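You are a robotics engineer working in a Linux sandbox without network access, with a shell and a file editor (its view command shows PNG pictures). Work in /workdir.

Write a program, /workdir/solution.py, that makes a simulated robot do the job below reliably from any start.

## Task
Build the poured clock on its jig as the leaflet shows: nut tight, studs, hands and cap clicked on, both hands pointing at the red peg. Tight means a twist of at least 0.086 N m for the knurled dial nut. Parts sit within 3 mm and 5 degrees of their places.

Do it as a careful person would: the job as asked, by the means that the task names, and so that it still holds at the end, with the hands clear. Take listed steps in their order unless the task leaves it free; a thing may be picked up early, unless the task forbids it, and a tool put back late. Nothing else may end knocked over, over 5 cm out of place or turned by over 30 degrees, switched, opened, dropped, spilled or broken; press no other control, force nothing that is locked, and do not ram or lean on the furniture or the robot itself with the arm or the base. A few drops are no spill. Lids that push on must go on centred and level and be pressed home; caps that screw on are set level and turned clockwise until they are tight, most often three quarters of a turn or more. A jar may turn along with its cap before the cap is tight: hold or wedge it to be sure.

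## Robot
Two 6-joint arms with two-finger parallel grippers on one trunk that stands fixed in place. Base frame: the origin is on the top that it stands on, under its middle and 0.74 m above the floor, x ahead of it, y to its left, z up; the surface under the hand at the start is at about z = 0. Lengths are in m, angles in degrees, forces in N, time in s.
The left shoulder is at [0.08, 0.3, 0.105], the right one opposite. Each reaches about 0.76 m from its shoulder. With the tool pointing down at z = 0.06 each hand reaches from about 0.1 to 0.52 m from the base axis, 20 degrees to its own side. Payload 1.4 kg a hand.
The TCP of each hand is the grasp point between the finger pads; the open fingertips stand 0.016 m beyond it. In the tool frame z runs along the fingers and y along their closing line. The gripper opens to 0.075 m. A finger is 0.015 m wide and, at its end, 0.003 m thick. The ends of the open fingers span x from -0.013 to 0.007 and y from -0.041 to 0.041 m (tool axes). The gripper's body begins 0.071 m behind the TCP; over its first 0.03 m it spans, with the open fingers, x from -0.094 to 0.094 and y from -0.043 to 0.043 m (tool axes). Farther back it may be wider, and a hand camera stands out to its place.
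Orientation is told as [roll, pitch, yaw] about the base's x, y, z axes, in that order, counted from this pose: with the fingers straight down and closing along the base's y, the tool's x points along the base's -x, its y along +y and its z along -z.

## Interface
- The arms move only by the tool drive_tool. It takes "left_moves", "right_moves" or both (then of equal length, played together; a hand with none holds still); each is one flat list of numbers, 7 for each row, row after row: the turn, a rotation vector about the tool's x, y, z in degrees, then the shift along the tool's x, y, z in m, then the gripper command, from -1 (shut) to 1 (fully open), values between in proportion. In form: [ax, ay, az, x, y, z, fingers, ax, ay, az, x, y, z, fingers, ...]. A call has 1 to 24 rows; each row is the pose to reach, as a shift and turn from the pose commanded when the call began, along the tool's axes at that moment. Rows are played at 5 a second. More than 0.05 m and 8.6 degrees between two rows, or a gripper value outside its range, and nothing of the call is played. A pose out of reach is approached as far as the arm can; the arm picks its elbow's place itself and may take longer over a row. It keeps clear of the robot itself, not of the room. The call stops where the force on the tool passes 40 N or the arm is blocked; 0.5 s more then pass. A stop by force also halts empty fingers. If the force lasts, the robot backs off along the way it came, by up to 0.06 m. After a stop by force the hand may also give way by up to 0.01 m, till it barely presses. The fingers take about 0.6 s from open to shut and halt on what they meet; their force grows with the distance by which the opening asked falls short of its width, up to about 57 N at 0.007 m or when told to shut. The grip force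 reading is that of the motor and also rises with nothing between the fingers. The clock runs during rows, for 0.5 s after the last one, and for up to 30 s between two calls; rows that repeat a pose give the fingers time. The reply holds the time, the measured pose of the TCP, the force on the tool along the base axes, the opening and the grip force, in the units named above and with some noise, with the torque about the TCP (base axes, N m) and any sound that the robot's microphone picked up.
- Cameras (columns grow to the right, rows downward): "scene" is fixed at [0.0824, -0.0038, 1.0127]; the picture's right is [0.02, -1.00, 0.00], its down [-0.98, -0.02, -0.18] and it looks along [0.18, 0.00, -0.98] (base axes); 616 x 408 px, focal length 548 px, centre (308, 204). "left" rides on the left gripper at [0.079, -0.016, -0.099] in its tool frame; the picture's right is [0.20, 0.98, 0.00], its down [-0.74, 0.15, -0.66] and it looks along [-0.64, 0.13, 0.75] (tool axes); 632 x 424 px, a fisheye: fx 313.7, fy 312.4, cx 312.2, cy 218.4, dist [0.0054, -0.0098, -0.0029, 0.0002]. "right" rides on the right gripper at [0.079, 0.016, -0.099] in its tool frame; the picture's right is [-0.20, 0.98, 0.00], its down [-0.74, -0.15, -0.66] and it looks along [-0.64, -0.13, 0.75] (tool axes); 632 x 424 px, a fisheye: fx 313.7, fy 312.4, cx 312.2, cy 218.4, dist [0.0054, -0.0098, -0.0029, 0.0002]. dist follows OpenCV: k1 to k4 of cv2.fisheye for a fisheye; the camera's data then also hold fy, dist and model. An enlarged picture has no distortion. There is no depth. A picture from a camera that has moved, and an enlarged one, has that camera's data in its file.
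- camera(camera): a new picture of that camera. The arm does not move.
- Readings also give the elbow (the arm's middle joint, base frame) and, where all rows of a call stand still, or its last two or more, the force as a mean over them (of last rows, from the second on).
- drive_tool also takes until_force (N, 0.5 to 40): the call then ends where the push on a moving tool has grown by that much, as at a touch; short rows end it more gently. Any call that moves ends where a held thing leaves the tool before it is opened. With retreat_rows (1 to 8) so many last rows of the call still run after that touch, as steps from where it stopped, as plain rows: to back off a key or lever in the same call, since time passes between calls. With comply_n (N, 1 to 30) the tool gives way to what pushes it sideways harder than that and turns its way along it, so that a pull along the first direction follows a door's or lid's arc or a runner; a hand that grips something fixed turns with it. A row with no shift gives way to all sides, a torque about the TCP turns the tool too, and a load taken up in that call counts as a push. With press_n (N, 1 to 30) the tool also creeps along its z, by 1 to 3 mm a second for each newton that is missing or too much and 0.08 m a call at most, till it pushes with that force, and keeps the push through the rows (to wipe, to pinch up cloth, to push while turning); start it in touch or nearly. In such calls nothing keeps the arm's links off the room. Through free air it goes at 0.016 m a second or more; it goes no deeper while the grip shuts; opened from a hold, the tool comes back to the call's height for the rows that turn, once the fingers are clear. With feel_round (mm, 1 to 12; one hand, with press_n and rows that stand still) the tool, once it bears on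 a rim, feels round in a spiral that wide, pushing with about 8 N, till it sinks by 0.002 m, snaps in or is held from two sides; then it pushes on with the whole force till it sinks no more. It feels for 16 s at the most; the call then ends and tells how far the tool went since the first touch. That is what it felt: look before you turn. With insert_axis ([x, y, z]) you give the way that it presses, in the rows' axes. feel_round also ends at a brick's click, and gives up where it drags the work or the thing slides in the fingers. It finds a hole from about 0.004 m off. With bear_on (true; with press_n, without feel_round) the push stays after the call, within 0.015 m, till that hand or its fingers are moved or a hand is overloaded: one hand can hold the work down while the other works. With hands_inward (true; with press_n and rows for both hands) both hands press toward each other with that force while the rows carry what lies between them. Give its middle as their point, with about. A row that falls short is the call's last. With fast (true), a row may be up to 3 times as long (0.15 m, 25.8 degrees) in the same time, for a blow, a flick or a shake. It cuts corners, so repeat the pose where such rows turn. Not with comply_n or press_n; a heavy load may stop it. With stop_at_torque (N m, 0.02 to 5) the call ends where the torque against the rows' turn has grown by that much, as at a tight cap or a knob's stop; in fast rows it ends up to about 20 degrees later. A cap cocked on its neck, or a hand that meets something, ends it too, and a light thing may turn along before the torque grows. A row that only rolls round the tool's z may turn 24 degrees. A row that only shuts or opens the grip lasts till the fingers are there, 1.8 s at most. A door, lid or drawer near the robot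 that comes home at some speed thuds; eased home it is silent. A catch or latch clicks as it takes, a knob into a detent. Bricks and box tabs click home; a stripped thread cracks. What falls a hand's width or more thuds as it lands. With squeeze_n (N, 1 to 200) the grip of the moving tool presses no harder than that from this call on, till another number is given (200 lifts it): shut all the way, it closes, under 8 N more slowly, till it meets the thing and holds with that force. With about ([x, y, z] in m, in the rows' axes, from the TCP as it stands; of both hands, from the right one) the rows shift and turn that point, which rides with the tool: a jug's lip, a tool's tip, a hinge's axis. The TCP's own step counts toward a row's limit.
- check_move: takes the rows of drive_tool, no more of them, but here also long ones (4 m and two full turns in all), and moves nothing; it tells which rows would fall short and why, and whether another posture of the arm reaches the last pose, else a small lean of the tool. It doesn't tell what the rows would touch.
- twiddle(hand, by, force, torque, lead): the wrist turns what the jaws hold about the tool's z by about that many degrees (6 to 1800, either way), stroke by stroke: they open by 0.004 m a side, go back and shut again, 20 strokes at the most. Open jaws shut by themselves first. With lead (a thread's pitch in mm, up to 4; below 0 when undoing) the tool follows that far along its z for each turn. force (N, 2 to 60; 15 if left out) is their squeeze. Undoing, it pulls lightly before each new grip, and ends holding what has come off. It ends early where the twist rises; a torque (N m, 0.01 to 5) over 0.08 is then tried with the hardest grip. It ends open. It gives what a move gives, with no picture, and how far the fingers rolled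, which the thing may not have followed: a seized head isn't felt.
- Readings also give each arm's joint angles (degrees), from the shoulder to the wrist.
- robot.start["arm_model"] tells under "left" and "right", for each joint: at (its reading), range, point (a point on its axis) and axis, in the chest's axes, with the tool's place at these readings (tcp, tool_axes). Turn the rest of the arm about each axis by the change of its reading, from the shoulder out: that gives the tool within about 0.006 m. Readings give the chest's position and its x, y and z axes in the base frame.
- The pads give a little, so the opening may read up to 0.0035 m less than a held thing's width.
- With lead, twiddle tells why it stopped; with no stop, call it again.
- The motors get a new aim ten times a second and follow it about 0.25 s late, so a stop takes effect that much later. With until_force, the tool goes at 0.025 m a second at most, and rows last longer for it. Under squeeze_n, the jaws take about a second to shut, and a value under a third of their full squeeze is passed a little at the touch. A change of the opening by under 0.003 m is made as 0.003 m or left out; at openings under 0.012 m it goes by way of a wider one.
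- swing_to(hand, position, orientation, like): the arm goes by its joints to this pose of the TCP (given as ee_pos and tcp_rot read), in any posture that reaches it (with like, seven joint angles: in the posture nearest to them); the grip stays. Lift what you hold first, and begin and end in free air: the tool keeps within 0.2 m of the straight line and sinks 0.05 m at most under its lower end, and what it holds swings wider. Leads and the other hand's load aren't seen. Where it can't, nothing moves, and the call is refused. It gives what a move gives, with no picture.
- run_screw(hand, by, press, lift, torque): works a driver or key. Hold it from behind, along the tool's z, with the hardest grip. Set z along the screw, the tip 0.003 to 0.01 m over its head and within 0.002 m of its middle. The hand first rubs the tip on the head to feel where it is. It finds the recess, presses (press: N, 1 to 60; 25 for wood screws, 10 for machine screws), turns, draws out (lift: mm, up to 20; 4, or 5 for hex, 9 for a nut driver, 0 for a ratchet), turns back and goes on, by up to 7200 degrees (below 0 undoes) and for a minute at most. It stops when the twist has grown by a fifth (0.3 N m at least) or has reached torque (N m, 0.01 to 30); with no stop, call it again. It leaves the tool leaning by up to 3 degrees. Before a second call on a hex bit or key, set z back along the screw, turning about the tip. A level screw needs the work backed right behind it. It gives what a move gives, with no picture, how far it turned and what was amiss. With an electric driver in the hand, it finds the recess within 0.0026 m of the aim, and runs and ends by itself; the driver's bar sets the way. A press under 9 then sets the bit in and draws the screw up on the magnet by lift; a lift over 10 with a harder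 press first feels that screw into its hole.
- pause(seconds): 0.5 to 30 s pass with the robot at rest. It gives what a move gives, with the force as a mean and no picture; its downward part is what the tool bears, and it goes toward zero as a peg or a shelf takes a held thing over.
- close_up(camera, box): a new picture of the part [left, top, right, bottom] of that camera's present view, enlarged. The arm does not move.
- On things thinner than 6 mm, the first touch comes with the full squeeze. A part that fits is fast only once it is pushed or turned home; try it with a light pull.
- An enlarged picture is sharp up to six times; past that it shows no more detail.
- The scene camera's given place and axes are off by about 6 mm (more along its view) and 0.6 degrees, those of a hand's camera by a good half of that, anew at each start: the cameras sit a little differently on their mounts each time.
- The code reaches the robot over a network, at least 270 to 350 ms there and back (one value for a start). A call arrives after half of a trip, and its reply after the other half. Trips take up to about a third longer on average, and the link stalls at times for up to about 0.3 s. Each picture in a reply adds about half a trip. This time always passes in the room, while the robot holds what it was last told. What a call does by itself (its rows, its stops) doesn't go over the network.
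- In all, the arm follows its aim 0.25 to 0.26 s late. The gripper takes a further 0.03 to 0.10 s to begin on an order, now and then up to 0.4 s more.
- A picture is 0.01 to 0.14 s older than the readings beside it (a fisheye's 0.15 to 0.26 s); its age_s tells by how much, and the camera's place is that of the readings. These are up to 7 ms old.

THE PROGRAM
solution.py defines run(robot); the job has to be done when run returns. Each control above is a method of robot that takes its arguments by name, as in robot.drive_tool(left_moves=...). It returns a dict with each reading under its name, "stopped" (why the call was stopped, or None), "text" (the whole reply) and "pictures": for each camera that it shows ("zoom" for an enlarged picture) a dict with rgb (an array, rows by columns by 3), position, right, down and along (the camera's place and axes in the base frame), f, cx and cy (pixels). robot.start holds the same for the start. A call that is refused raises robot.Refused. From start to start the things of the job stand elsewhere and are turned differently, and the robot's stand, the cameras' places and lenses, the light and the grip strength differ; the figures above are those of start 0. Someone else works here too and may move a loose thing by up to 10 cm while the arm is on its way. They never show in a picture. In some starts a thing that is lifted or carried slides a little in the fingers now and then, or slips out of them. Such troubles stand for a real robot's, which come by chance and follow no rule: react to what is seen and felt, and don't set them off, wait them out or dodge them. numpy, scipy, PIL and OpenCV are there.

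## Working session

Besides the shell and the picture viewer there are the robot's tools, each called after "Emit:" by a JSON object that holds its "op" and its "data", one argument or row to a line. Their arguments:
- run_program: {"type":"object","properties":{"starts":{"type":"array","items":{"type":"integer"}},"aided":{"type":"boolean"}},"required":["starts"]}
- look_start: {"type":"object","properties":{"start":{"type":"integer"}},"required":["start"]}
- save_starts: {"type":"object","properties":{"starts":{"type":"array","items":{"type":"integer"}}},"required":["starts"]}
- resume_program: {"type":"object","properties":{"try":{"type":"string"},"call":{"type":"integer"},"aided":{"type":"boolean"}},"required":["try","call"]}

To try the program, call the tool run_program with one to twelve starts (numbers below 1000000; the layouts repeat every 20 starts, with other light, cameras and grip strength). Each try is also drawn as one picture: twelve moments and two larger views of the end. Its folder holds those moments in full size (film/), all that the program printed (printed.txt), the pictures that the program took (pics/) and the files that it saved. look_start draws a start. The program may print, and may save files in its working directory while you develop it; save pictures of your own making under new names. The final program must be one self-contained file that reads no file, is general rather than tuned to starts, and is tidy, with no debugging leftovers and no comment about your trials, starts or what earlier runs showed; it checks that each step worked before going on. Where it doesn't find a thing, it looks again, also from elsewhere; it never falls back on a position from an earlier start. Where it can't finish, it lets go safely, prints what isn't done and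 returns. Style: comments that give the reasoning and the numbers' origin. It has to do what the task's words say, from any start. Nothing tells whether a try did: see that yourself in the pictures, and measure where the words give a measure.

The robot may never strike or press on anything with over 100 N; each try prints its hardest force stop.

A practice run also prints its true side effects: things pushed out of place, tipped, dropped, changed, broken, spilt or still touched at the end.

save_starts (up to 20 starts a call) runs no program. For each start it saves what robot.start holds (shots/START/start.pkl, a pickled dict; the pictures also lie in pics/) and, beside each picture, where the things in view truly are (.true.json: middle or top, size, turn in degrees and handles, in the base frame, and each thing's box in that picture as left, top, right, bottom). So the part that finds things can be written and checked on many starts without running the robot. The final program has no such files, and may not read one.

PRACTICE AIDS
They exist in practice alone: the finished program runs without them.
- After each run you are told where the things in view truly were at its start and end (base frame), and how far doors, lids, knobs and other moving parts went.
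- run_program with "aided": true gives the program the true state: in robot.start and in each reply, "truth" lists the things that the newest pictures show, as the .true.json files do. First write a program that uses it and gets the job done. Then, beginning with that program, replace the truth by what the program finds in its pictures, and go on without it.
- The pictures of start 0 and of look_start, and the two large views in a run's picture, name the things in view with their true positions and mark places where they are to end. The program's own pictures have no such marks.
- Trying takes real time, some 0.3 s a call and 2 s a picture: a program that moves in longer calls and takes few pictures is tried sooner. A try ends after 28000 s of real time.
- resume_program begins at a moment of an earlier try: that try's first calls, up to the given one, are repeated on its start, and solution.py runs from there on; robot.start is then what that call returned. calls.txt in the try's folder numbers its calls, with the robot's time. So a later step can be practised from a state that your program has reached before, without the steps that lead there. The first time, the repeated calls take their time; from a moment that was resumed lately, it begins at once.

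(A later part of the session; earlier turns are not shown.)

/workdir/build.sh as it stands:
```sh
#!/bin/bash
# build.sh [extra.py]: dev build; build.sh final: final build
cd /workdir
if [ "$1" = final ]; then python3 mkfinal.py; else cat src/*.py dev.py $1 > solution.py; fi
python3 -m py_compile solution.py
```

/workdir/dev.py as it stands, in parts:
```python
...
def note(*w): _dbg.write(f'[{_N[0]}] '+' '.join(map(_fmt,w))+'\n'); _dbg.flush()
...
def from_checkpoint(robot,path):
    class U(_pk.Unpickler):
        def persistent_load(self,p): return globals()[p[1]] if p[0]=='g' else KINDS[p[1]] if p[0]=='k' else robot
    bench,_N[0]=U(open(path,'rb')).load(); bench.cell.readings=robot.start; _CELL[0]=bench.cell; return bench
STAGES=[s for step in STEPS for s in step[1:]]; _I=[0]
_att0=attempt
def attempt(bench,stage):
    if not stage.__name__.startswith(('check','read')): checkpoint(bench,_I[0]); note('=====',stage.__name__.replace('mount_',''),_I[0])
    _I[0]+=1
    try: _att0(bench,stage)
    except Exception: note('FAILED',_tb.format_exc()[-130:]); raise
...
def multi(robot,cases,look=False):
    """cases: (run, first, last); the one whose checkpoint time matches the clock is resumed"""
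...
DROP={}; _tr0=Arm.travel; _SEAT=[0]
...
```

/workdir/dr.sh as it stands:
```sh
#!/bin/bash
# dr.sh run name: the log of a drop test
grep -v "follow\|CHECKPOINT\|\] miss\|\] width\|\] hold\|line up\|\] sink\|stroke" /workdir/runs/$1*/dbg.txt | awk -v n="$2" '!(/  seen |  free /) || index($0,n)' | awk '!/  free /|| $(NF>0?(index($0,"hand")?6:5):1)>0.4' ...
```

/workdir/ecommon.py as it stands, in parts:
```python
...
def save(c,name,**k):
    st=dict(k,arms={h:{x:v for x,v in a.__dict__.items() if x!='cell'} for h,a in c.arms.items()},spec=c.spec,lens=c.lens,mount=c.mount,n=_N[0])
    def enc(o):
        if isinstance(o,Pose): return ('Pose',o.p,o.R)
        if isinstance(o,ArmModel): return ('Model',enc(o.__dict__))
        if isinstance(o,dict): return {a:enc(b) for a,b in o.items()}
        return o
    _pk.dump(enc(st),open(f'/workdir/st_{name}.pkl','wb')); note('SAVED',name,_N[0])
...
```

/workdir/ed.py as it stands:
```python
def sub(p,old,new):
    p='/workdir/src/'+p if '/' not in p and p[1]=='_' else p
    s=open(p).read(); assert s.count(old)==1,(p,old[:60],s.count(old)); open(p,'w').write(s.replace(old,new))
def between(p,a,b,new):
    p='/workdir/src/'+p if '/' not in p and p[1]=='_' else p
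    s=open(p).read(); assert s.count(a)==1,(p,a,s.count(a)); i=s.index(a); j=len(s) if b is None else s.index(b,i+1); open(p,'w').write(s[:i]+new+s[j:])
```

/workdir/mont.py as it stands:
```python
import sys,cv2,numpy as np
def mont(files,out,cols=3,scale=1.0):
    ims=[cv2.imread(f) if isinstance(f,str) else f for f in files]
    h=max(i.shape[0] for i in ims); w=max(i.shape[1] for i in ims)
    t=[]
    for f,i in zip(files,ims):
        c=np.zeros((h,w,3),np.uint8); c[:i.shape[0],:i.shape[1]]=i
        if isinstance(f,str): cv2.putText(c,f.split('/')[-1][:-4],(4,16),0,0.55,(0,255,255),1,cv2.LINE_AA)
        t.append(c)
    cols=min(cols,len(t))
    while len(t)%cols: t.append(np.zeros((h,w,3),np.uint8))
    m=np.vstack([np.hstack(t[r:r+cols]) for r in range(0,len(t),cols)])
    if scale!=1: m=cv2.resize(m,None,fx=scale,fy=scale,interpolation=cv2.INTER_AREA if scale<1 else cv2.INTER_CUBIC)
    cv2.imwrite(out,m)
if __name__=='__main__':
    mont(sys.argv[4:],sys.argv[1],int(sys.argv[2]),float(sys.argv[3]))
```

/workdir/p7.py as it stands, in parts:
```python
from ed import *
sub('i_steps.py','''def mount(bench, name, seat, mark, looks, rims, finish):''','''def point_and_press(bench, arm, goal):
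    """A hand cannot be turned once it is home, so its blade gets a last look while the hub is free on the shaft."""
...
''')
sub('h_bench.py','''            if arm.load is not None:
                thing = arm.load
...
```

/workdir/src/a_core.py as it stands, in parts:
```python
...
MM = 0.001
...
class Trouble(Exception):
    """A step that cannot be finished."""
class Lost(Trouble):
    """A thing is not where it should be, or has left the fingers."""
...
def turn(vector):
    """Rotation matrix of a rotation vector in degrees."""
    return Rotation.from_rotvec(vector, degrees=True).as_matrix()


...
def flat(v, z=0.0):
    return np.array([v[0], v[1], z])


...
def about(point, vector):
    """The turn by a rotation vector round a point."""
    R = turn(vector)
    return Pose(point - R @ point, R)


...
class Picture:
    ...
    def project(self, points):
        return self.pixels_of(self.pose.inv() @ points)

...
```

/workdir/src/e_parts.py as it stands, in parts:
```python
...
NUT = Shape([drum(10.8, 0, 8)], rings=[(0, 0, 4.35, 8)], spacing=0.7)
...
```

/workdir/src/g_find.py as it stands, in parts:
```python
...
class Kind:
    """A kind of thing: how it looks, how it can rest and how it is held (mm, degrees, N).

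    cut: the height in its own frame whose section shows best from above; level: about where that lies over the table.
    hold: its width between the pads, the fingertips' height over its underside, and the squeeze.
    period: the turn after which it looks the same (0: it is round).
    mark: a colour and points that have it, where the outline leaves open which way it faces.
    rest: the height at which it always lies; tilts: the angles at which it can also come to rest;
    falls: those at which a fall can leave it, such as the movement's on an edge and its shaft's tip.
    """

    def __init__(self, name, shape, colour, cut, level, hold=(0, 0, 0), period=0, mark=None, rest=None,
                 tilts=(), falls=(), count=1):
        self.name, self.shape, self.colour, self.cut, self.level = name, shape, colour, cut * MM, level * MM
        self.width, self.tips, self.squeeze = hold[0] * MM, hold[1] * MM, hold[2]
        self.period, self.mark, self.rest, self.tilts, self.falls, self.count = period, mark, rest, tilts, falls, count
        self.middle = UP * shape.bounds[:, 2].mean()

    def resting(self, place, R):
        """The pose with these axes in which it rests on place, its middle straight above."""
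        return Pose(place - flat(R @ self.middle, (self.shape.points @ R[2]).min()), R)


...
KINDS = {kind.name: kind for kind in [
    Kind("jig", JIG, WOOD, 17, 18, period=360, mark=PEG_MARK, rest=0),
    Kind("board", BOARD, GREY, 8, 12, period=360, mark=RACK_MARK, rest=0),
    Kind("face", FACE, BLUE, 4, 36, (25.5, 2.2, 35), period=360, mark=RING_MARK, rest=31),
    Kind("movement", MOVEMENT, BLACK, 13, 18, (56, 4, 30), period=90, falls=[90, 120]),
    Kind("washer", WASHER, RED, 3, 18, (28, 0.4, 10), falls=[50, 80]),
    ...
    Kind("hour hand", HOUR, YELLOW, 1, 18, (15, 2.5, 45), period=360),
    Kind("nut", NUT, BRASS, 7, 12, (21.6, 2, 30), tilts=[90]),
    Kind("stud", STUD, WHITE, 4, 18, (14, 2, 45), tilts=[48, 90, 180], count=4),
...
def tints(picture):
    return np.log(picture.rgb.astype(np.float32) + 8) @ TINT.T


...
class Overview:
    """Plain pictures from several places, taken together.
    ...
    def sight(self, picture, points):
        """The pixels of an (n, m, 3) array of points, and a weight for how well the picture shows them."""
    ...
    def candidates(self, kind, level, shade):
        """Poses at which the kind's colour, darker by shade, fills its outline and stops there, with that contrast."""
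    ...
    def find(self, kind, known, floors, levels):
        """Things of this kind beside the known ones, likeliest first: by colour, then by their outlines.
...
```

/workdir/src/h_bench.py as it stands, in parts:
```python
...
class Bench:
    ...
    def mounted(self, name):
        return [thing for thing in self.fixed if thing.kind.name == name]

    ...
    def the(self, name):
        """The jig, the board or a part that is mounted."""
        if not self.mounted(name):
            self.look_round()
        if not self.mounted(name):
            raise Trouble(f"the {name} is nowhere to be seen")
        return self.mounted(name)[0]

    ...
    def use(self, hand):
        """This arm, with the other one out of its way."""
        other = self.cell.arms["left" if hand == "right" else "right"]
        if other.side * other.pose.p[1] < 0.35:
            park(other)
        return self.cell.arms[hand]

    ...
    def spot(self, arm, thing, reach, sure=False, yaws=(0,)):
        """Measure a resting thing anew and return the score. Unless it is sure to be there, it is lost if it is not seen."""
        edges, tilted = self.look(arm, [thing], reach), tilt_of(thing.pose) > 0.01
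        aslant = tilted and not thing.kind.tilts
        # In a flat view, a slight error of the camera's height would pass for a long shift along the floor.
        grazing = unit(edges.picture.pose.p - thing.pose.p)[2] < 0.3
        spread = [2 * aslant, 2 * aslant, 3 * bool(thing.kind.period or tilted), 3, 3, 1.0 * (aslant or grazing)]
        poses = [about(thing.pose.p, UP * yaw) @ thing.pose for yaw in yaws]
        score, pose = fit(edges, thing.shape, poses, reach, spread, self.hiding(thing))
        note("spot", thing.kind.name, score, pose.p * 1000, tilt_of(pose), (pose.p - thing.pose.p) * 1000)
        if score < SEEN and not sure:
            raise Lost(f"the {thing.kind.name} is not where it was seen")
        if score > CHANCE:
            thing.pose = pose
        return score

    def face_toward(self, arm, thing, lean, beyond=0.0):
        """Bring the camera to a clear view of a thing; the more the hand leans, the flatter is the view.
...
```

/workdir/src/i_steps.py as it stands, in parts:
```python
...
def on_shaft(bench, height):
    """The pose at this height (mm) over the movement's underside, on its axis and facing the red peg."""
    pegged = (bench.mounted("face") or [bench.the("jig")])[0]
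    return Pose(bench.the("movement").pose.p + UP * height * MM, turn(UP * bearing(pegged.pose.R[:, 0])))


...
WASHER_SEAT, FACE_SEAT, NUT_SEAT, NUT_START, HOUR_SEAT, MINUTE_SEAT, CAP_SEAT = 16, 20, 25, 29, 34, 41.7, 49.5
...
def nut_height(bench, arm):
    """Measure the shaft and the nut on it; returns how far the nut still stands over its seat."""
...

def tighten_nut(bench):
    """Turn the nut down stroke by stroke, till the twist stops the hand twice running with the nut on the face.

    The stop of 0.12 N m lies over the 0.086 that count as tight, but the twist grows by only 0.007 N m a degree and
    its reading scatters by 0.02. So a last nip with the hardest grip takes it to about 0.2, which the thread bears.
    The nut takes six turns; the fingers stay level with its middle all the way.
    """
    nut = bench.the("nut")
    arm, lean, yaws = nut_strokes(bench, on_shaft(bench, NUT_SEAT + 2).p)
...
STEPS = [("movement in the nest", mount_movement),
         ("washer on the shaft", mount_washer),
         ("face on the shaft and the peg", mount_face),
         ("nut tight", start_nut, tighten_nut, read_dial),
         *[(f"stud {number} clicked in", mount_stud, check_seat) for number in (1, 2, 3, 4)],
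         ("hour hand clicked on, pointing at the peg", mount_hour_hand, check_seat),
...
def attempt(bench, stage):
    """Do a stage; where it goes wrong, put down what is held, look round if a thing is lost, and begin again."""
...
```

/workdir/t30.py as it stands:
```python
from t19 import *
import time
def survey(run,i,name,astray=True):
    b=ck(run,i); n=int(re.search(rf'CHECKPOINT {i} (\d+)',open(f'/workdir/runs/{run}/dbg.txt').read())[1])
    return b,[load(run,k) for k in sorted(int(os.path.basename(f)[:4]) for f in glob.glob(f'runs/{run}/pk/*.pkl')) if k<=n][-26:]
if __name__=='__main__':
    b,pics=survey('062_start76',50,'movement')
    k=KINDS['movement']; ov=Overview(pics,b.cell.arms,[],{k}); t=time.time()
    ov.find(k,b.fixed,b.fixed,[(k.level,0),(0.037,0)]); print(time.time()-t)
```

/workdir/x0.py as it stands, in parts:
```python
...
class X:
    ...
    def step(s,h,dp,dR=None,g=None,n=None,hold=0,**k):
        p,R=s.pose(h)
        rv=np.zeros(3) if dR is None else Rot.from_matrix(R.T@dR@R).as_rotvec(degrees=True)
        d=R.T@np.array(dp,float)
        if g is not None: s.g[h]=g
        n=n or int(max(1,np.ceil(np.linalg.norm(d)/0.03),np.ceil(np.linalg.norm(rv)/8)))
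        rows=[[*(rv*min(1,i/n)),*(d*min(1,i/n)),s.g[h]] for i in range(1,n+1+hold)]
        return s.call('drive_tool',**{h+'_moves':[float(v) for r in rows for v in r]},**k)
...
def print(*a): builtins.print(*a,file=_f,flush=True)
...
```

```bash
cd /workdir && grep -h "^\[[0-9]*\] nut " runs/0[345]*/dbg.txt | awk '{gsub(/[][]/," "); print $NF}' | sort -n | uniq -c | awk '{printf "%s×%s ",$1,$2}'; echo; cat > /tmp/e.py <<'EOF'
from ed import *
sub('h_bench.py','''            raise Lost(f"the {thing.kind.name} is not where it was seen")
        thing.pose = pose

    def examine''','''            raise Lost(f"the {thing.kind.name} is not where it was seen")
        if thing.shape is NUT and pose.R[:, 2] @ thing.pose.R[:, 2] < -0.5:  # its ends look alike: keep track of them
            pose = about(pose @ thing.kind.middle, 180 * pose.R[:, 0]) @ pose
        thing.pose = pose

    def examine''')
sub('i_steps.py','''def tighten_nut(bench):''','''def check_thread(bench):
    """The nut takes the thread one way up only. Upside down it slides right down, and has to be turned over."""
    for _ in range(3):
        arm, nut = bench.use("right"), bench.the("nut")
        bench.face_toward(arm, nut, 20)
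        if nut_height(bench, arm) > 2 * MM:
            return
        bench.fixed.remove(nut)
        nut.floor = on_shaft(bench, NUT_SEAT).p[2]
        nut.pose, bench.loose["nut"] = nut.kind.resting(flat(nut.pose.p, nut.floor), turn([180, 0, 0])), [nut]
        attempt(bench, start_nut)
    raise Trouble("the nut does not take the thread")


def tighten_nut(bench):''')
sub('i_steps.py','start_nut, tighten_nut, read_dial','start_nut, check_thread, tighten_nut, read_dial')
EOF
PYTHONPATH=. python3 /tmp/e.py; grep -n "def about" -A4 src/a_core.py
python3 - <<'EOF'
import re
s=open('/workdir/dev.py').read()
# keep old checkpoint numbering: check_thread does not count
s=s.replace("STAGES=[s for step in STEPS for s in step[1:]]; _I=[0]","""def _sn(bench): _att0(bench,start_nut); check_thread(bench)
_sn.__name__='start_nut_'
STAGES=[_sn if s is start_nut else s for step in STEPS for s in step[1:] if s is not check_thread]; _I=[0]""")
s=s.replace("    _I[0]+=1\n    try: _att0","    _I[0]+=stage is not check_thread\n    try: _att0")
open('/workdir/dev.py','w').write(s)
EOF
cat > x.py <<'EOF'
def run(robot):
    b=from_checkpoint(robot,'/workdir/runs/070_start70/ck4.pkl'); _I[0]=20
    try:
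        attempt(b,check_thread); attempt(b,tighten_nut)
    except Trouble as t: note('TROUBLE',t)
EOF
./build.sh x.py; grep -n "" runs/070*/calls.txt | sed -n '714,718p' | cut -c1-80; awk '$1==716' runs/070*/calls.log | cut -c1-200
```

```text
4×24.6 4×24.7 8×24.8 13×24.9 14×25. 1×25.1 1×25.2 1×25.5 2×28.9 7×29. 9×29.1 2×29.2 11×29.3 9×29.4 2×29.5 
107:def about(point, vector):
108-    """The turn by a rotation vector round a point."""
109-    R = turn(vector)
110-    return Pose(point - R @ point, R)
111-
714:714 1920.8 s drive_tool
715:715 1922.5 s drive_tool
716:716 1922.9 s close_up
717:717 1925.4 s drive_tool
718:718 1930.4 s drive_tool
716 close_up {'camera': 'right', 'box': [272, 112, 362, 202]} t=None wall=0.9 stopped=None 
```

```bash
cd /workdir && cat > x.py <<'EOF'
def run(robot):
    DROP.update({'nut':[(5,0,1)]})
    try: multi(robot,[('045_start70',3,6)])
    except Trouble as t: note('TROUBLE',t)
EOF
./build.sh x.py
```

```text
(no output)
```

Emit:
{"op": "resume_program", "data": {
  "try": "045_start70",
  "call": 247,
  "aided": true
}}

```text
start 70: the program ran to its end; ended at 1920 s after 408 calls; force stops 0; side effects: none; picture: runs/071_start70/film.png
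truly, at the start (base frame, m): clock jig middle [0.289, 0.0, 0.023], turned -171.0 degrees; clock movement middle [0.342, -0.167, 0.036], turned -76.0 degrees; rubber washer middle [0.306, -0.264, 0.018], turned -94.0 degrees; poured clock face middle [0.314, 0.256, 0.034], turned -107.0 degrees; knurled dial nut middle [0.26, -0.346, 0.013], turned -130.0 degrees; hour stud middle [0.253, -0.165, 0.02], turned -94.0 degrees; hour stud middle [0.175, -0.192, 0.007], turned 97.0 degrees; hour stud middle [0.247, -0.249, 0.02], turned -94.0 degrees; hour stud middle [0.244, -0.291, 0.02], turned -94.0 degrees; short hour hand middle [0.391, -0.27, 0.02], turned -94.0 degrees; long minute hand middle [0.373, -0.324, 0.02], turned -94.0 degrees; centre cap middle [0.333, -0.392, 0.014], turned 82.0 degrees; clock face board middle [0.314, 0.256, 0.016], turned -107.0 degrees; clock parts board middle [0.326, -0.265, 0.011], turned -94.0 degrees; purple t-shirt middle [0.568, 0.397, 0.035], its own corners (two of the hem, then the upper outer ends) [[0.649, 0.392, 0.002], [0.573, 0.374, 0.001], [0.552, 0.495, 0.001], [0.629, 0.324, 0.003]], the middle of its top edge [0.476, 0.45, 0.002], 17% lying open; pair of blue shorts middle [0.583, -0.434, 0.034], its own corners (two of the hem, then the upper outer ends) [[0.629, -0.444, 0.001], [0.62, -0.315, 0.001], [0.516, -0.316, 0.006], [0.49, -0.464, 0.002]], the middle of its top edge [0.563, -0.358, 0.001], 18% lying open
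truly, at the end (base frame, m): clock jig middle [0.289, 0.0, 0.023], turned -171.0 degrees; clock movement middle [0.288, 0.001, 0.045], turned -81.0 degrees; poured clock face middle [0.288, 0.001, 0.041], turned -171.0 degrees; knurled dial nut middle [0.318, 0.039, 0.054], turned 62.0 degrees; hour stud middle [0.253, -0.165, 0.02], turned -94.0 degrees; hour stud middle [0.175, -0.192, 0.007], turned 97.0 degrees; hour stud middle [0.247, -0.249, 0.02], turned -94.0 degrees; hour stud middle [0.244, -0.291, 0.02], turned -94.0 degrees; short hour hand middle [0.391, -0.27, 0.02], turned -94.0 degrees; long minute hand middle [0.373, -0.324, 0.02], turned -94.0 degrees; centre cap middle [0.333, -0.392, 0.014], turned 82.0 degrees; clock parts board middle [0.326, -0.265, 0.011], turned -94.0 degrees; clock face board middle [0.314, 0.256, 0.016], turned -107.0 degrees; purple t-shirt middle [0.568, 0.397, 0.035], its own corners (two of the hem, then the upper outer ends) [[0.649, 0.392, 0.002], [0.573, 0.374, 0.001], [0.552, 0.495, 0.001], [0.629, 0.324, 0.003]], the middle of its top edge [0.476, 0.45, 0.002], 17% lying open; pair of blue shorts middle [0.583, -0.434, 0.034], its own corners (two of the hem, then the upper outer ends) [[0.629, -0.444, 0.001], [0.62, -0.315, 0.001], [0.516, -0.316, 0.006], [0.49, -0.464, 0.002]], the middle of its top edge [0.563, -0.358, 0.001], 18% lying open
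```

```bash
cd /workdir && W=130 ./dr.sh 071 XX | grep -v "  free\|LOST dropped\|TRUTH long" | awk '!/\] spot/ || $4<0.5' | head -70
```

```text
[247] ===== start_nut_ 3
[255] posture nut 0.76 0.82 [ 260.4 -345.4    9. ] 0.00 [0.9 0.1 0. ] 203.68
[264] plan nut 0.04 (258,-345,28 y-15 l16) 33.60 (287,-1,66 y54 l16)
[276] DROPPED nut 5 0 1
[355] TRUTH knurled dial nut [0.318, 0.039, 0.054] 62.00 tilt 90
[358] at seat nut 0.16 [ 1.4 -0.8 19.3] 0.00
[365] posture nut 0.21 0.18 [ 367.6 -263.8   19.8] 90.00 [-8.7  3.5 10.8] -0.30
[365] NOTE free posture 0.35 0.23 [ 384.4 -274.9   11.2] 121.80 32.11
[372] posture nut 0.19 0.29 [ 347.7 -314.5   19.8] 90.00 [ 1.4  7.6 10.8] 9.23
[372] NOTE free posture 0.38 0.36 [ 349.3 -315.6   29.4] 145.69 48.04
[378] posture nut 0.26 0.20 [ 360.6 -270.8   26.8] 90.00 [-2.6 -2.1 10.8] 9.27
[378] NOTE free posture 0.23 0.44 [ 360.  -263.    28.7] 12.11 54.18
[457] TRUTH knurled dial nut [0.318, 0.039, 0.054] 62.00 tilt 90
[464] posture nut 0.17 0.34 [ 348.1 -313.9   19.8] 90.00 [ 1.1  8.3 10.8] 12.43
[464] NOTE free posture 0.14 0.57 [ 347.  -322.    17.9] 15.72 55.73
[471] posture nut 0.19 0.23 [ 374.6 -271.5   19.8] 90.00 [-1.9 -4.6 10.8] 2.26
[471] NOTE free posture 0.37 0.18 [ 386.7 -274.9   13.6] 119.48 31.93
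[477] posture nut 0.25 0.18 [ 360.3 -271.5   26.8] 90.00 [-3.4 -3.7 10.8] 5.60
[477] NOTE free posture 0.24 0.41 [ 361.2 -264.9   25.3] 14.94 52.99
[556] TRUTH knurled dial nut [0.318, 0.039, 0.054] 62.00 tilt 90
[563] posture nut 0.18 0.33 [ 347.5 -314.2   19.8] 90.00 [ 0.8  7.7 10.8] 10.94
[563] NOTE free posture 0.16 0.54 [ 346.7 -320.7   24.7] 163.65 44.53
[570] posture nut 0.21 0.18 [ 367.4 -264.8   19.8] 90.00 [-9.3  2.8 10.8] -1.70
[570] NOTE free posture 0.23 0.34 [ 369.  -266.9   17.2] 12.04 33.03
[576] posture nut 0.25 0.21 [ 360.6 -270.6   26.8] 90.00 [-2.5 -2.5 10.8] 9.58
[576] NOTE free posture 0.25 0.43 [ 359.9 -263.1   28.4] 11.59 57.75
[655] TRUTH knurled dial nut [0.318, 0.039, 0.054] 62.00 tilt 90
[655] FAILED y", line 1680, in locate
    raise Trouble(f"the {name} is nowhere to be seen")
<run_path>.Trouble: the nut is nowhere to be seen

[655] TROUBLE the nut is nowhere to be seen
```

```bash
cd /workdir && awk '/^def quarter_of/,/^class Posture/' src/g_find.py | tail -n +5; awk -F'[][]' '$2==355' runs/071*/dbg.txt | grep nut | cut -c1-120; cat t33.py
```

```text
def gaps(points, things):
    """How far each point lies from the table and from the things, up to 12 mm."""
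    nearest = np.array(np.minimum(points[..., 2], 0.012))
    for thing in things:
        local, (low, high) = thing.pose.inv() @ points, thing.shape.bounds
        near = np.all((local > low - 0.012) & (local < high + 0.012), -1)
        if near.any():
            nearest[near] = np.minimum(nearest[near], thing.shape.distance(local[near]))
    return nearest


def floors_at(kind, place, things):
    """The heights of the surfaces on which this kind could rest at place."""
    if kind.rest is not None:
        return [kind.rest * MM]
    radius = -kind.shape.bounds[0, 0] * (1.3 if kind.shape is MOVEMENT else 0.6)
    spots = flat(place) + radius * np.array([np.zeros(3)] + [heading(angle) for angle in range(0, 360, 30)])
    heights = np.arange(-0.25, 60, 0.5) * MM
    solid = gaps(spots[:, None] + heights[:, None] * UP, things) < 0
    return np.unique((solid * (heights + 0.25 * MM)).max(1))


def rack_holes(board):
    return [board.pose @ (np.array([x, y, 17.5]) * MM) for x, y in RACK_HOLES]


def upright_poses(kind, place, R, things):
    """The poses in which this kind could stand on place: a stud may also have its stem in a hole of the rack."""
    holes = [hole for thing in things if thing.shape is BOARD and kind.shape is STUD for hole in rack_holes(thing)]
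    return [kind.resting(place, R)] + [Pose(place) for hole in holes if length(hole - place) < 6 * MM]


CELL = 1.5 * MM
GRID = np.stack(np.meshgrid(np.arange(0.07, 0.50, CELL), np.arange(-0.58, 0.52, CELL), [0.0], indexing="ij"), -1)[:, :, 0]


def tints(picture):
    return np.log(picture.rgb.astype(np.float32) + 8) @ TINT.T


def likeness(tint, colour):
    mean, spread = np.array(colour, np.float32)
    return np.exp(-0.5 * (((tint - mean) / spread) ** 2).sum(-1))


def table_tint(pictures, mask):
    """The table fills most of the ground that one hand's survey pictures show, so its tint is their median."""
    seen = [(tints(picture), picture.project(GRID[::4, ::4])) for picture in pictures]
    return np.median(np.vstack([sample(tint, pixels)[sample(mask, pixels) > 0] for tint, pixels in seen]), 0)


class Overview:
    """Plain pictures from several places, taken together.

    roofs: faces, which hide what lies under their rim; astray: the kinds of which one may have fallen.
    Whatever is derived from a picture is large, so it is made when it is needed rather than kept.
    """

    def __init__(self, pictures, arms, roofs, astray):
        self.pictures, self.arms, self.roofs, self.astray = pictures, arms, [face.middle for face in roofs], astray
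        self.edges = functools.lru_cache(8)(Edges)

    def sight(self, picture, points):
        """The pixels of an (n, m, 3) array of points, and a weight for how well the picture shows them."""
        pixels, away = picture.project(points).astype(np.float32), points - picture.pose.p
        in_view = cv2.remap(self.arms[picture.hand].mask, pixels, None, cv2.INTER_NEAREST)
        weight = in_view * (away[..., 2] / np.sum(away ** 2, -1)) ** 2
        for roof in self.roofs:
            crossing = picture.pose.p + away * (roof[2] - picture.pose.p[2]) / away[..., 2:]
            weight *= (points[..., 2] > roof[2] - 4 * MM) | (np.linalg.norm(crossing - roof, axis=-1) > FACE_RADIUS)
        return pixels, weight.astype(np.float32)

    def votes(self, points, colour):
        """How far the pictures agree that each point has this colour (0 to 1); a lone far sight counts little."""
        total, weights = 0.0, 2.0
        for picture in self.pictures:
            pixels, weight = self.sight(picture, points)
            total += weight * sample(likeness(tints(picture) - self.arms[picture.hand].table, colour), pixels)
            weights += weight
        return total / weights

    def candidates(self, kind, level, shade):
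        """Poses at which the kind's colour, darker by shade, fills its outline and stops there, with that contrast."""
        votes = self.votes(GRID + UP * level, (np.subtract(kind.colour[0], [shade, 0, 0]), kind.colour[1]))
        band = 5 * MM
        half = int((np.linalg.norm(kind.shape.points[:, :2], axis=1).max() + band) / CELL) + 1
        patch = GRID[:2 * half + 1, :2 * half + 1] - GRID[half, half] + UP * kind.cut
        turns = [turn(UP * yaw) for yaw in np.arange(0, 1 if kind.shape is FACE else kind.period or 1, 5)]
        best, which, found = np.full(votes.shape, -1.0), np.zeros(votes.shape, int), []
        for index, R in enumerate(turns):
            distance = kind.shape.distance(patch @ R)
            inside, around = distance < 0, (distance > CELL) & (distance < band)
            contrast = cv2.filter2D(votes, -1, (inside / inside.sum() - around / around.sum()).astype(np.float32))
            best, which = np.maximum(best, contrast), np.where(contrast > best, index, which)
        for _ in range(kind.count + 3):
            peak = np.unravel_index(best.argmax(), best.shape)
            found.append((float(best[peak]), Pose(GRID[peak] + UP * level, turns[which[peak]])))
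            best[np.linalg.norm(GRID - GRID[peak], axis=-1) < max(0.7 * half * CELL, 0.011)] = -1
        return [(contrast, pose) for contrast, pose in found if contrast > 0.4 * found[0][0] or contrast > 0.2]

    def facing(self, kind, pose):
        """The pose turned so that the kind's mark lies where its colour shows."""
        colour, points = kind.mark
        turns = np.arange(0, 360, 2 if kind.shape is FACE else 180)
        poses = [pose @ Pose(R=turn(UP * yaw)) for yaw in turns]
        marks = np.array([turned @ (np.array(points) * MM) for turned in poses])
        return poses[self.votes(marks, colour).mean(1).argmax()]

    def fallen(self, kind, views, pose):
        """The (score, pose) at any height and slant: after a slip a part may lean on whatever it has met."""
        reaches = FAR_REACHES if kind.shape in (FACE, MOVEMENT) else FAR_REACHES[3:]
        for _ in range(3):
            pose = refine(views, kind.shape, pose, [8, 8, 3, 8, 8, 8], reaches=reaches)[1]
            pose = self.facing(kind, pose) if kind.mark else pose
        score, pose = refine(views, kind.shape, pose, [3] * 6)
        return score * ((pose @ kind.shape.points)[:, 2].min() > -5 * MM), pose  # no part of it is under the table

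    @staticmethod
    def tumbled(kind, views, place):
        """The likeliest steep poses of a part that only gets into them by a fall."""
        fits, reaches = [], FAR_REACHES[1:6] if kind.shape is MOVEMENT else FAR_REACHES[3:7]
        for yaw, tilt in itertools.product(range(0, 360, 20), kind.falls):
            pose = kind.resting(place, turn(UP * yaw) @ turn([0, tilt, 0]))
            pose = pose.moved(flat(place - pose @ (UP * kind.cut)))
            fits.append(refine(views, kind.shape, pose, [6, 6, 8, 8, 8, 5], reaches=reaches))
        return [pose for _, pose in sorted(fits, key=lambda entry: -entry[0])[:3]]

    def outlined(self, kind, rough, floors):
        """The score and the thing that fit the five best pictures, given a rough pose and what it may rest on."""
        weights = np.ravel([self.sight(picture, rough.p[None, None])[1] for picture in self.pictures])
        views = [self.edges(self.pictures[i]) for i in np.argsort(-weights)[:5] if weights[i] > 0]
        heights = floors_at(kind, rough.p, floors)
        guesses = [(pose, z) for z in heights for pose in upright_poses(kind, flat(rough.p, z), rough.R, floors)]
        slant = 4 * (kind.shape is MOVEMENT)  # it is wide enough to lean on the board's edge, by about 9 degrees
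        if slant and len(heights) > 1:
            guesses += [(kind.resting(flat(rough.p, heights[0]), turn(9 * heading(way)) @ rough.R), heights[0])
                        for way in range(0, 360, 45)]
        spread = [slant, slant, 5 * bool(kind.period), 5, 5, 0.3 + slant]
        fits = sorted(((*refine(views, kind.shape, pose, spread), z) for pose, z in guesses), key=lambda entry: -entry[0])
        score, pose, z = fits[0]
        if kind in self.astray and not kind.tilts:
            starts = [start for _, start, _ in fits[:3]]
            if score < 0.55:
                starts += self.tumbled(kind, views, flat(rough.p, heights[0]))
            free_score, free = max((self.fallen(kind, views, start) for start in starts), key=lambda entry: entry[0])
            note("   free", kind.name, score, free_score, free.p * 1000, bearing(free.R[:, 0]), tilt_of(free))
            if free_score > max(score + 0.12, 0.45):
                return free_score, Thing(kind, free, z)
        level = min((guess.p[2] for guess, _ in guesses), key=lambda height: abs(height - pose.p[2]))
        if tilt_of(pose) < 3 and abs(level - pose.p[2]) < 4 * MM:
            pose = Pose(flat(pose.p, level), turn(UP * bearing(pose.R[:, 0])))
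        return score, Thing(kind, pose, z)

    def find(self, kind, known, floors, levels):
        """Things of this kind beside the known ones, likeliest first: by colour, then by their outlines.

        levels: the (height, shade) at which to search.
        """
        found = []
        for level in levels:
            for contrast, rough in self.candidates(kind, *level):
                if kind.mark:
                    rough = self.facing(kind, Pose(flat(rough.p, kind.rest * MM), rough.R))
                score, thing = self.outlined(kind, rough, floors)
                found.append((score + contrast, thing))
        things = []
        for score, thing in sorted(found, key=lambda entry: -entry[0]):
            alike = [other for other in known + things if other.kind.colour is kind.colour]
            cut = thing.pose @ (UP * kind.cut)
            column = np.array([flat(cut, z) for z in np.arange(max(cut[2] - 3 * MM, 2 * MM), cut[2] + 0.02, 2 * MM)])
            if score > 0.35 and gaps(column, alike).min() > MM:
                things.append(thing)
                note("  seen", kind.name, score, thing.pose.p * 1000, bearing(thing.pose.R[:, 0]), tilt_of(thing.pose))
        return things


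class Posture:
[355] TRUTH knurled dial nut [0.318, 0.039, 0.054] 62.00 tilt 90
[355] TRUTH long minute hand [0.373, -0.324, 0.02] -94.00 tilt 0
[355]   seen minute hand 1.35 [ 342.2 -321.6   16. ] -4.18 0.00
[355]   seen minute hand 0.89 [ 370.5 -268.4   16. ] -5.15 0.00
[355]   seen minute hand 0.52 [ 399.4 -329.1    9. ] 176.08 0.00
[355]   seen nut 0.74 [ 376.3 -267.3    9. ] 0.00 0.00
[355]   seen nut 0.73 [ 346.3 -322.1    9. ] 0.00 0.00
[355]   seen nut 0.47 [ 363.3 -268.7   16. ] 0.00 0.00
from t30 import *
import lib
lib.note=lambda *w: print(*[f'{x:.2f}' if isinstance(x,float) else x for x in w]) if 'seen' in w[0] and w[2]>0.5 else None
for r,i,name in (('068_start70',1396,'washer'),('068_start70',1481,'washer'),('068_start70',1564,'washer'),('066_start70',1701,'washer'),('063_start76',1268,'movement'),('065_start76',2138,'movement')):
    b,pics=survey(r,i,name); t=time.time()
    k=KINDS[name]; ov=Overview(pics,b.cell.arms,[],{k})
    th=ov.find(k,b.fixed,b.fixed,[(k.level,0),(0.037,0)]+[(0.006,0.45)]*(name=='washer')); print(r,i,round(time.time()-t))
```

```bash
cd /workdir && cat t30.py | head -20; cat > t50.py <<'EOF'
from t30 import *
import lib
lib.note=lambda *w: None
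from PIL import Image
b,pics=survey('071_start70',1355,'nut'); k=KINDS['nut']; ov=Overview(pics,b.cell.arms,b.cell.roofs,{k})
P=np.array([0.318,0.039,0.054])
print(len(pics))
for lev in (0.048,0.054,0.058):
    print(lev,[(round(c,2),(p.p[:2]*1000).round().tolist()) for c,p in ov.candidates(k,lev,0)])
ims=[]
w=np.ravel([ov.sight(p,P[None,None])[1] for p in pics])
for i in np.argsort(-w)[:10]:
    p=pics[i]; u,v=p.project(P[None])[0].astype(int)
    t=(tints(p)-b.cell.arms[p.hand].table)[max(v-2,0):v+3,max(u-2,0):u+3].mean((0,1))
    print(i,p.hand,round(w[i],1),t.round(2))
    ims.append(Image.fromarray(p.rgb).crop((u-40,v-40,u+40,v+40)).resize((200,200),Image.BICUBIC))
W=Image.new('RGB',(1000,400))
for i,im in enumerate(ims): W.paste(im,(i%5*200,i//5*200))
W.save('v/a.png')
EOF
python3 t50.py 2>&1 | tail -15
```

```text
from t19 import *
import time
def survey(run,i,name,astray=True):
    b=ck(run,i); n=int(re.search(rf'CHECKPOINT {i} (\d+)',open(f'/workdir/runs/{run}/dbg.txt').read())[1])
    return b,[load(run,k) for k in sorted(int(os.path.basename(f)[:4]) for f in glob.glob(f'runs/{run}/pk/*.pkl')) if k<=n][-26:]
if __name__=='__main__':
    b,pics=survey('062_start76',50,'movement')
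    k=KINDS['movement']; ov=Overview(pics,b.cell.arms,[],{k}); t=time.time()
    ov.find(k,b.fixed,b.fixed,[(k.level,0),(0.037,0)]); print(time.time()-t)
26
0.048 [(0.17, [327.0, 38.0]), (0.1, [361.0, -268.0]), (0.1, [331.0, -306.0]), (0.08, [286.0, 0.0])]
0.054 [(0.23, [321.0, 38.0])]
0.058 [(0.24, [318.0, 38.0])]
22 left 35.8 [-0.39  0.1   0.87]
23 left 25.6 [-0.69 -0.35  0.54]
12 right 22.1 [-0.41 -0.34  0.39]
25 left 16.0 [-0.49  0.13  0.8 ]
11 right 15.3 [-0.59 -0.29  0.42]
24 left 14.8 [-0.46 -0.18  0.35]
9 right 14.0 [-0.55 -0.21  0.23]
10 right 10.9 [-0.68  0.09  0.74]
19 left 4.5 [-0.79 -0.13  0.67]
18 left 4.0 [-0.6  -0.25  0.3 ]
```

View /workdir/v/a.png

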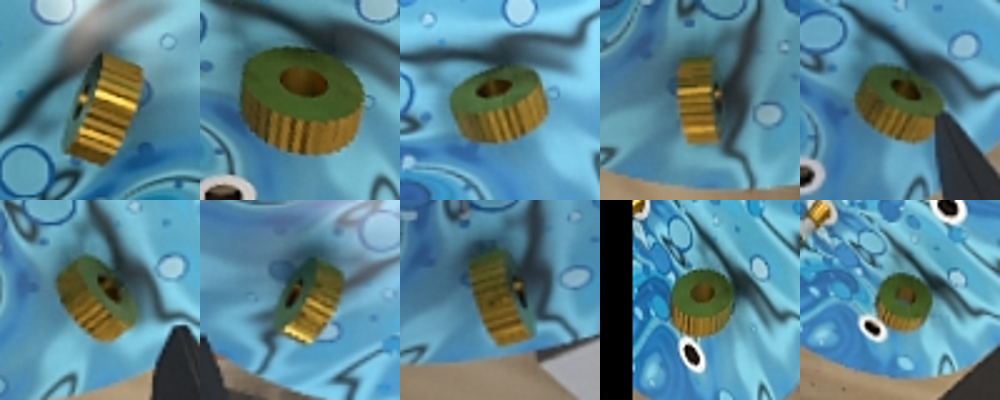

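```bash
cd /workdir && cat > /tmp/e.py <<'EOF'
from ed import *
sub('g_find.py','if kind in self.astray and not kind.tilts:','if kind in self.astray and (kind.falls or not kind.tilts):')
sub('g_find.py','(21.6, 2, 30), tilts=[90]),','(21.6, 2, 30), tilts=[90], falls=[90]),')
sub('g_find.py','''    rest: the height at which it always lies; tilts: the angles at which it can also come to rest;
    falls: those at which a fall can leave it, such as the movement's on an edge and its shaft's tip.
''','''    rest: the height at which it always lies; tilts: the angles at which it can also come to rest;
    falls: those in which a fall can leave it looking quite different, as the movement on an edge and its shaft's tip.
''')
EOF
PYTHONPATH=. python3 /tmp/e.py; cat lib.py | head -5
cat > t51.py <<'EOF'
from t30 import *
import lib
lib.note=lambda *w: print(*[f'{x:.2f}' if isinstance(x,float) else x for x in w]) if 'seen' in w[0] else None
for r,i in (('071_start70',1355),('071_start70',1457),('071_start70',1556),('070_start70',1355),('070_start70',1677)):
    b,pics=survey(r,i,'nut'); k=KINDS['nut']; ov=Overview(pics,b.cell.arms,b.cell.roofs,{k}); t=time.time()
    known=b.fixed+[x for n in ('minute hand','hour hand') for x in b.loose[n][:1]]
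    ov.find(k,known,[o for o in b.fixed if o.kind.rest is not None]+b.mounted('movement'),[(k.level,0),(0.048,0),(0.006,0.45)]); print(r,i,round(time.time()-t))
EOF
python3 t51.py 2>&1 | tail -32
```

```text
import glob,pickle,sys,os
exec(''.join(open(f).read() for f in sorted(glob.glob('/workdir/src/*.py'))))
np.set_printoptions(precision=2,suppress=True,linewidth=200)
def note(*w): print(*[f'{x:.2f}' if isinstance(x,float) else x for x in w])
from mont import mont
  seen nut 0.81 [313.93  40.5   53.79] -19.58 88.52
  seen nut 0.74 [ 376.3  -267.28    9.  ] 0.00 0.00
  seen nut 0.73 [ 395.28 -274.27   17.43] -131.92 96.99
  seen nut 0.73 [ 346.35 -322.08    9.  ] 0.00 0.00
  seen nut 0.47 [ 363.26 -268.68   16.  ] 0.00 0.00
071_start70 1355 19
  seen nut 0.77 [314.73  40.46  53.03] -14.68 88.74
  seen nut 0.75 [ 347.02 -322.19    9.  ] 0.00 0.00
  seen nut 0.73 [ 376.45 -266.86    9.  ] 0.00 0.00
  seen nut 0.71 [ 401.72 -274.8    11.6 ] -135.02 102.36
  seen nut 0.70 [ 388.59 -332.13   12.79] -55.28 114.66
  seen nut 0.48 [ 363.64 -267.8    16.  ] 0.00 0.00
071_start70 1457 20
  seen nut 0.83 [314.25  40.53  53.37] -68.34 89.16
  seen nut 0.75 [ 346.72 -321.96    9.  ] 0.00 0.00
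  seen nut 0.72 [ 376.69 -267.61    9.  ] 0.00 0.00
  seen nut 0.71 [ 399.63 -275.35   14.53] -119.64 96.77
  seen nut 0.69 [ 388.22 -332.23   14.07] -61.46 116.49
  seen nut 0.45 [ 363.1  -268.13   16.  ] 0.00 0.00
071_start70 1556 21
  seen nut 1.29 [309.01   1.42  43.  ] 0.00 0.00
  seen nut 0.75 [ 389.59 -332.46   11.58] -55.88 113.79
  seen nut 0.74 [ 376.77 -267.48    9.  ] 0.00 0.00
  seen nut 0.73 [ 346.45 -321.95    9.  ] 0.00 0.00
  seen nut 0.71 [ 399.21 -274.27   14.78] -138.28 99.73
070_start70 1355 15
  seen nut 1.23 [289.12   0.17  43.  ] 0.00 0.00
  seen nut 0.70 [ 376.65 -267.03    9.  ] 0.00 0.00
  seen nut 0.67 [ 347.67 -322.3     9.  ] 0.00 0.00
  seen nut 0.53 [315.92 -82.3   23.7 ] 3.92 44.81
070_start70 1677 15
```

```bash
cd /workdir && cat > x.py <<'EOF'
def run(robot):
    b=from_checkpoint(robot,'/workdir/runs/045_start70/ck3.pkl'); _I[0]=3
    b.__dict__.setdefault('stand',None); b.__dict__.setdefault('astray',set()); b.cell.roofs=b.mounted('face')
    n=b.loose['nut'][0]; n.pose=n.kind.resting(flat(n.pose.p,n.floor),turn([180,0,0]))
    try:
        for s in STAGES[3:6]: attempt(b,s)
    except Trouble as t: note('TROUBLE',t)
EOF
./build.sh x.py
```

```text
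(no output)
```

Emit:
{"op": "resume_program", "data": {
  "try": "045_start70",
  "call": 247,
  "aided": true
}}

```text
start 70: the program ran to its end; ended at 1476 s after 307 calls; force stops 0; side effects: none; picture: runs/072_start70/film.png
truly, at the start (base frame, m): clock jig middle [0.289, 0.0, 0.023], turned -171.0 degrees; clock movement middle [0.342, -0.167, 0.036], turned -76.0 degrees; rubber washer middle [0.306, -0.264, 0.018], turned -94.0 degrees; poured clock face middle [0.314, 0.256, 0.034], turned -107.0 degrees; knurled dial nut middle [0.26, -0.346, 0.013], turned -130.0 degrees; hour stud middle [0.253, -0.165, 0.02], turned -94.0 degrees; hour stud middle [0.175, -0.192, 0.007], turned 97.0 degrees; hour stud middle [0.247, -0.249, 0.02], turned -94.0 degrees; hour stud middle [0.244, -0.291, 0.02], turned -94.0 degrees; short hour hand middle [0.391, -0.27, 0.02], turned -94.0 degrees; long minute hand middle [0.373, -0.324, 0.02], turned -94.0 degrees; centre cap middle [0.333, -0.392, 0.014], turned 82.0 degrees; clock face board middle [0.314, 0.256, 0.016], turned -107.0 degrees; clock parts board middle [0.326, -0.265, 0.011], turned -94.0 degrees; purple t-shirt middle [0.568, 0.397, 0.035], its own corners (two of the hem, then the upper outer ends) [[0.649, 0.392, 0.002], [0.573, 0.374, 0.001], [0.552, 0.495, 0.001], [0.629, 0.324, 0.003]], the middle of its top edge [0.476, 0.45, 0.002], 17% lying open; pair of blue shorts middle [0.583, -0.434, 0.034], its own corners (two of the hem, then the upper outer ends) [[0.629, -0.444, 0.001], [0.62, -0.315, 0.001], [0.516, -0.316, 0.006], [0.49, -0.464, 0.002]], the middle of its top edge [0.563, -0.358, 0.001], 18% lying open
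truly, at the end (base frame, m): clock jig middle [0.289, 0.0, 0.023], turned -171.0 degrees; clock movement middle [0.289, 0.0, 0.045], turned -82.0 degrees; poured clock face middle [0.289, 0.0, 0.04], turned -171.0 degrees; knurled dial nut middle [0.289, 0.0, 0.047], turned 121.0 degrees; hour stud middle [0.253, -0.165, 0.02], turned -94.0 degrees; hour stud middle [0.175, -0.192, 0.007], turned 97.0 degrees; hour stud middle [0.247, -0.249, 0.02], turned -94.0 degrees; hour stud middle [0.244, -0.291, 0.02], turned -94.0 degrees; short hour hand middle [0.39, -0.27, 0.02], turned -94.0 degrees; long minute hand middle [0.373, -0.324, 0.02], turned -94.0 degrees; centre cap middle [0.333, -0.392, 0.014], turned 82.0 degrees; clock face board middle [0.314, 0.256, 0.016], turned -107.0 degrees; clock parts board middle [0.326, -0.265, 0.011], turned -94.0 degrees; clock leaflet middle [0.573, 0.038, 0.133], turned -88.0 degrees; purple t-shirt middle [0.568, 0.397, 0.035], its own corners (two of the hem, then the upper outer ends) [[0.649, 0.392, 0.002], [0.573, 0.374, 0.001], [0.552, 0.495, 0.001], [0.629, 0.324, 0.003]], the middle of its top edge [0.476, 0.45, 0.002], 17% lying open
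```

```bash
cd /workdir && W=130 ./dr.sh 072 XX | grep -v "  free\|LOST dropped\|TRUTH long" | awk '!/\] spot/ || $4<0.5' | head -70; grep stroke runs/072*/dbg.txt | tail -4
```

```text
[247] ===== start_nut_ 3
[255] posture nut 0.75 0.83 [ 260.4 -345.9    9. ] 0.00 [ 0.8 -0.4 -8. ] 215.54
[261] plan nut 6.67 (264,-353,26 y-60 l-32) 33.60 (244,-420,21 y-60 l48)
[274] set down [-0.7 -0.3 -1. ] [-0.6  0.4  1.6]
[284] posture nut 0.71 0.68 [ 251.7 -432.    10.8] 90.00 [ 4.4 -4.8 -2.9] 202.31
[295] plan nut 6.31 (254,-435,22 y-60 l-32) 33.60 (302,-425,16 y-30 l48)
[308] set down [0.5 0.5 0.6] [ 0.6 -1.2  0.2]
[318] posture nut 0.71 0.78 [ 311.2 -430.     0. ] 0.00 [ 0.5 -1.  -4.5] 223.63
[327] plan nut 0.05 (309,-429,19 y-30 l16) 33.60 (287,-1,66 y54 l16)
[345] laid [-0.1  0.4  0.1] [-2.1 -3.  -1.3]
[353] nut 0.81 0.69 [287.8   0.1  18.4] [ 0.1 -0.1 25. ]
[353] ===== start_nut 4
[359] posture nut 0.60 0.74 [287.2   1.7  43. ] 0.00 [-0.7  1.6 -8. ] 145.72
[368] plan nut 6.09 (282,-6,59 y60 l48) 33.60 (157,-120,23 y105 l-32)
[380] set down [ 0.4 -0.7  0.2] [-0.6 -0.3 -0.7]
[390] posture nut 0.74 0.84 [ 159.3 -124.8   10.8] 90.00 [-0.1  2.2 -3. ] 217.05
[399] plan nut 8.58 (162,-135,22 y-75 l-28) 33.60 (301,-192,25 y15 l48)
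[412] set down [-1.   0.1 -1.3] [-1.  -1.1  0.3]
[422] posture nut 0.74 0.80 [ 309.1 -188.7    9. ] 0.00 [ 0.4  1.9 -3.5] 202.63
[431] plan nut 0.08 (307,-190,28 y30 l16) 33.60 (287,-1,66 y54 l16)
[449] laid [-0.9 -0.2 -0.4] [1.2 0.6 1.5]
[457] nut 0.80 0.71 [287.9  -0.2  18. ] [ 0.   0.  29.3]
[457] ===== tighten_nut 5
[462] nut 0.79 0.63 [287.5  -0.8  18. ] [ 0.   0.  29.2]
[543] nut 0.75 0.67 [288.2  -0.7  18.1] [ 0.   0.  24.9]
[554] dial face 0.82 [288.7   0.5  38. ] -81.11
[529] stroke 209.84 0.12 False 20.40
[535] stroke 86.11 0.12 True 20.40
[540] stroke 3.62 0.12 True 20.70
[545] stroke 9.01 0.20 True 20.40
```

```bash
cd /workdir
cat > x.py <<'EOF'
def run(robot):
    DROP.update({'stud':[(0,0,1),(0,14,1)],'hour hand':[(0,0,1)],'minute hand':[(0,0,1)],'cap':[(0,0,1),(4,0,1)]})
    try: multi(robot,[('045_start70',12,99)])
    except Trouble as t: note('TROUBLE',t)
EOF
./build.sh x.py
```

```text
(no output)
```

Emit:
{"op": "resume_program", "data": {
  "try": "045_start70",
  "call": 483,
  "aided": true
}}

```text
start 70: the program ran to its end; ended at 5432 s after 1474 calls; force stops 0; side effects: none; picture: runs/073_start70/film.png
truly, at the start (base frame, m): clock jig middle [0.289, 0.0, 0.023], turned -171.0 degrees; clock movement middle [0.342, -0.167, 0.036], turned -76.0 degrees; rubber washer middle [0.306, -0.264, 0.018], turned -94.0 degrees; poured clock face middle [0.314, 0.256, 0.034], turned -107.0 degrees; knurled dial nut middle [0.26, -0.346, 0.013], turned -130.0 degrees; hour stud middle [0.253, -0.165, 0.02], turned -94.0 degrees; hour stud middle [0.175, -0.192, 0.007], turned 97.0 degrees; hour stud middle [0.247, -0.249, 0.02], turned -94.0 degrees; hour stud middle [0.244, -0.291, 0.02], turned -94.0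 degrees; short hour hand middle [0.391, -0.27, 0.02], turned -94.0 degrees; long minute hand middle [0.373, -0.324, 0.02], turned -94.0 degrees; centre cap middle [0.333, -0.392, 0.014], turned 82.0 degrees; clock face board middle [0.314, 0.256, 0.016], turned -107.0 degrees; clock parts board middle [0.326, -0.265, 0.011], turned -94.0 degrees; purple t-shirt middle [0.568, 0.397, 0.035], its own corners (two of the hem, then the upper outer ends) [[0.649, 0.392, 0.002], [0.573, 0.374, 0.001], [0.552, 0.495, 0.001], [0.629, 0.324, 0.003]], the middle of its top edge [0.476, 0.45, 0.002], 17% lying open; pair of blue shorts middle [0.583, -0.434, 0.034], its own corners (two of the hem, then the upper outer ends) [[0.629, -0.444, 0.001], [0.62, -0.315, 0.001], [0.516, -0.316, 0.006], [0.49, -0.464, 0.002]], the middle of its top edge [0.563, -0.358, 0.001], 18% lying open
truly, at the end (base frame, m): clock jig middle [0.289, 0.0, 0.023], turned -171.0 degrees; clock movement middle [0.29, -0.001, 0.045], turned -81.0 degrees; poured clock face middle [0.29, 0.0, 0.04], turned -170.0 degrees; knurled dial nut middle [0.29, -0.001, 0.047], turned -81.0 degrees; hour stud middle [0.28, 0.059, 0.046], turned -63.0 degrees; hour stud middle [0.231, -0.011, 0.046], turned 67.0 degrees; hour stud middle [0.349, 0.01, 0.046], turned -95.0 degrees; hour stud middle [0.3, -0.06, 0.046], turned -94.0 degrees; short hour hand middle [0.293, -0.019, 0.056], turned -169.0 degrees; long minute hand middle [0.279, -0.035, 0.045], turned 20.0 degrees; centre cap middle [0.333, -0.392, 0.014], turned 82.0 degrees; clock face board middle [0.314, 0.256, 0.016], turned -107.0 degrees; clock parts board middle [0.326, -0.265, 0.011], turned -94.0 degrees; clock leaflet middle [0.573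, 0.038, 0.133], turned -88.0 degrees; purple t-shirt middle [0.568, 0.397, 0.035], its own corners (two of the hem, then the upper outer ends) [[0.649, 0.392, 0.002], [0.573, 0.374, 0.001], [0.552, 0.495, 0.001], [0.629, 0.324, 0.003]], the middle of its top edge [0.476, 0.45, 0.002], 17% lying open
```

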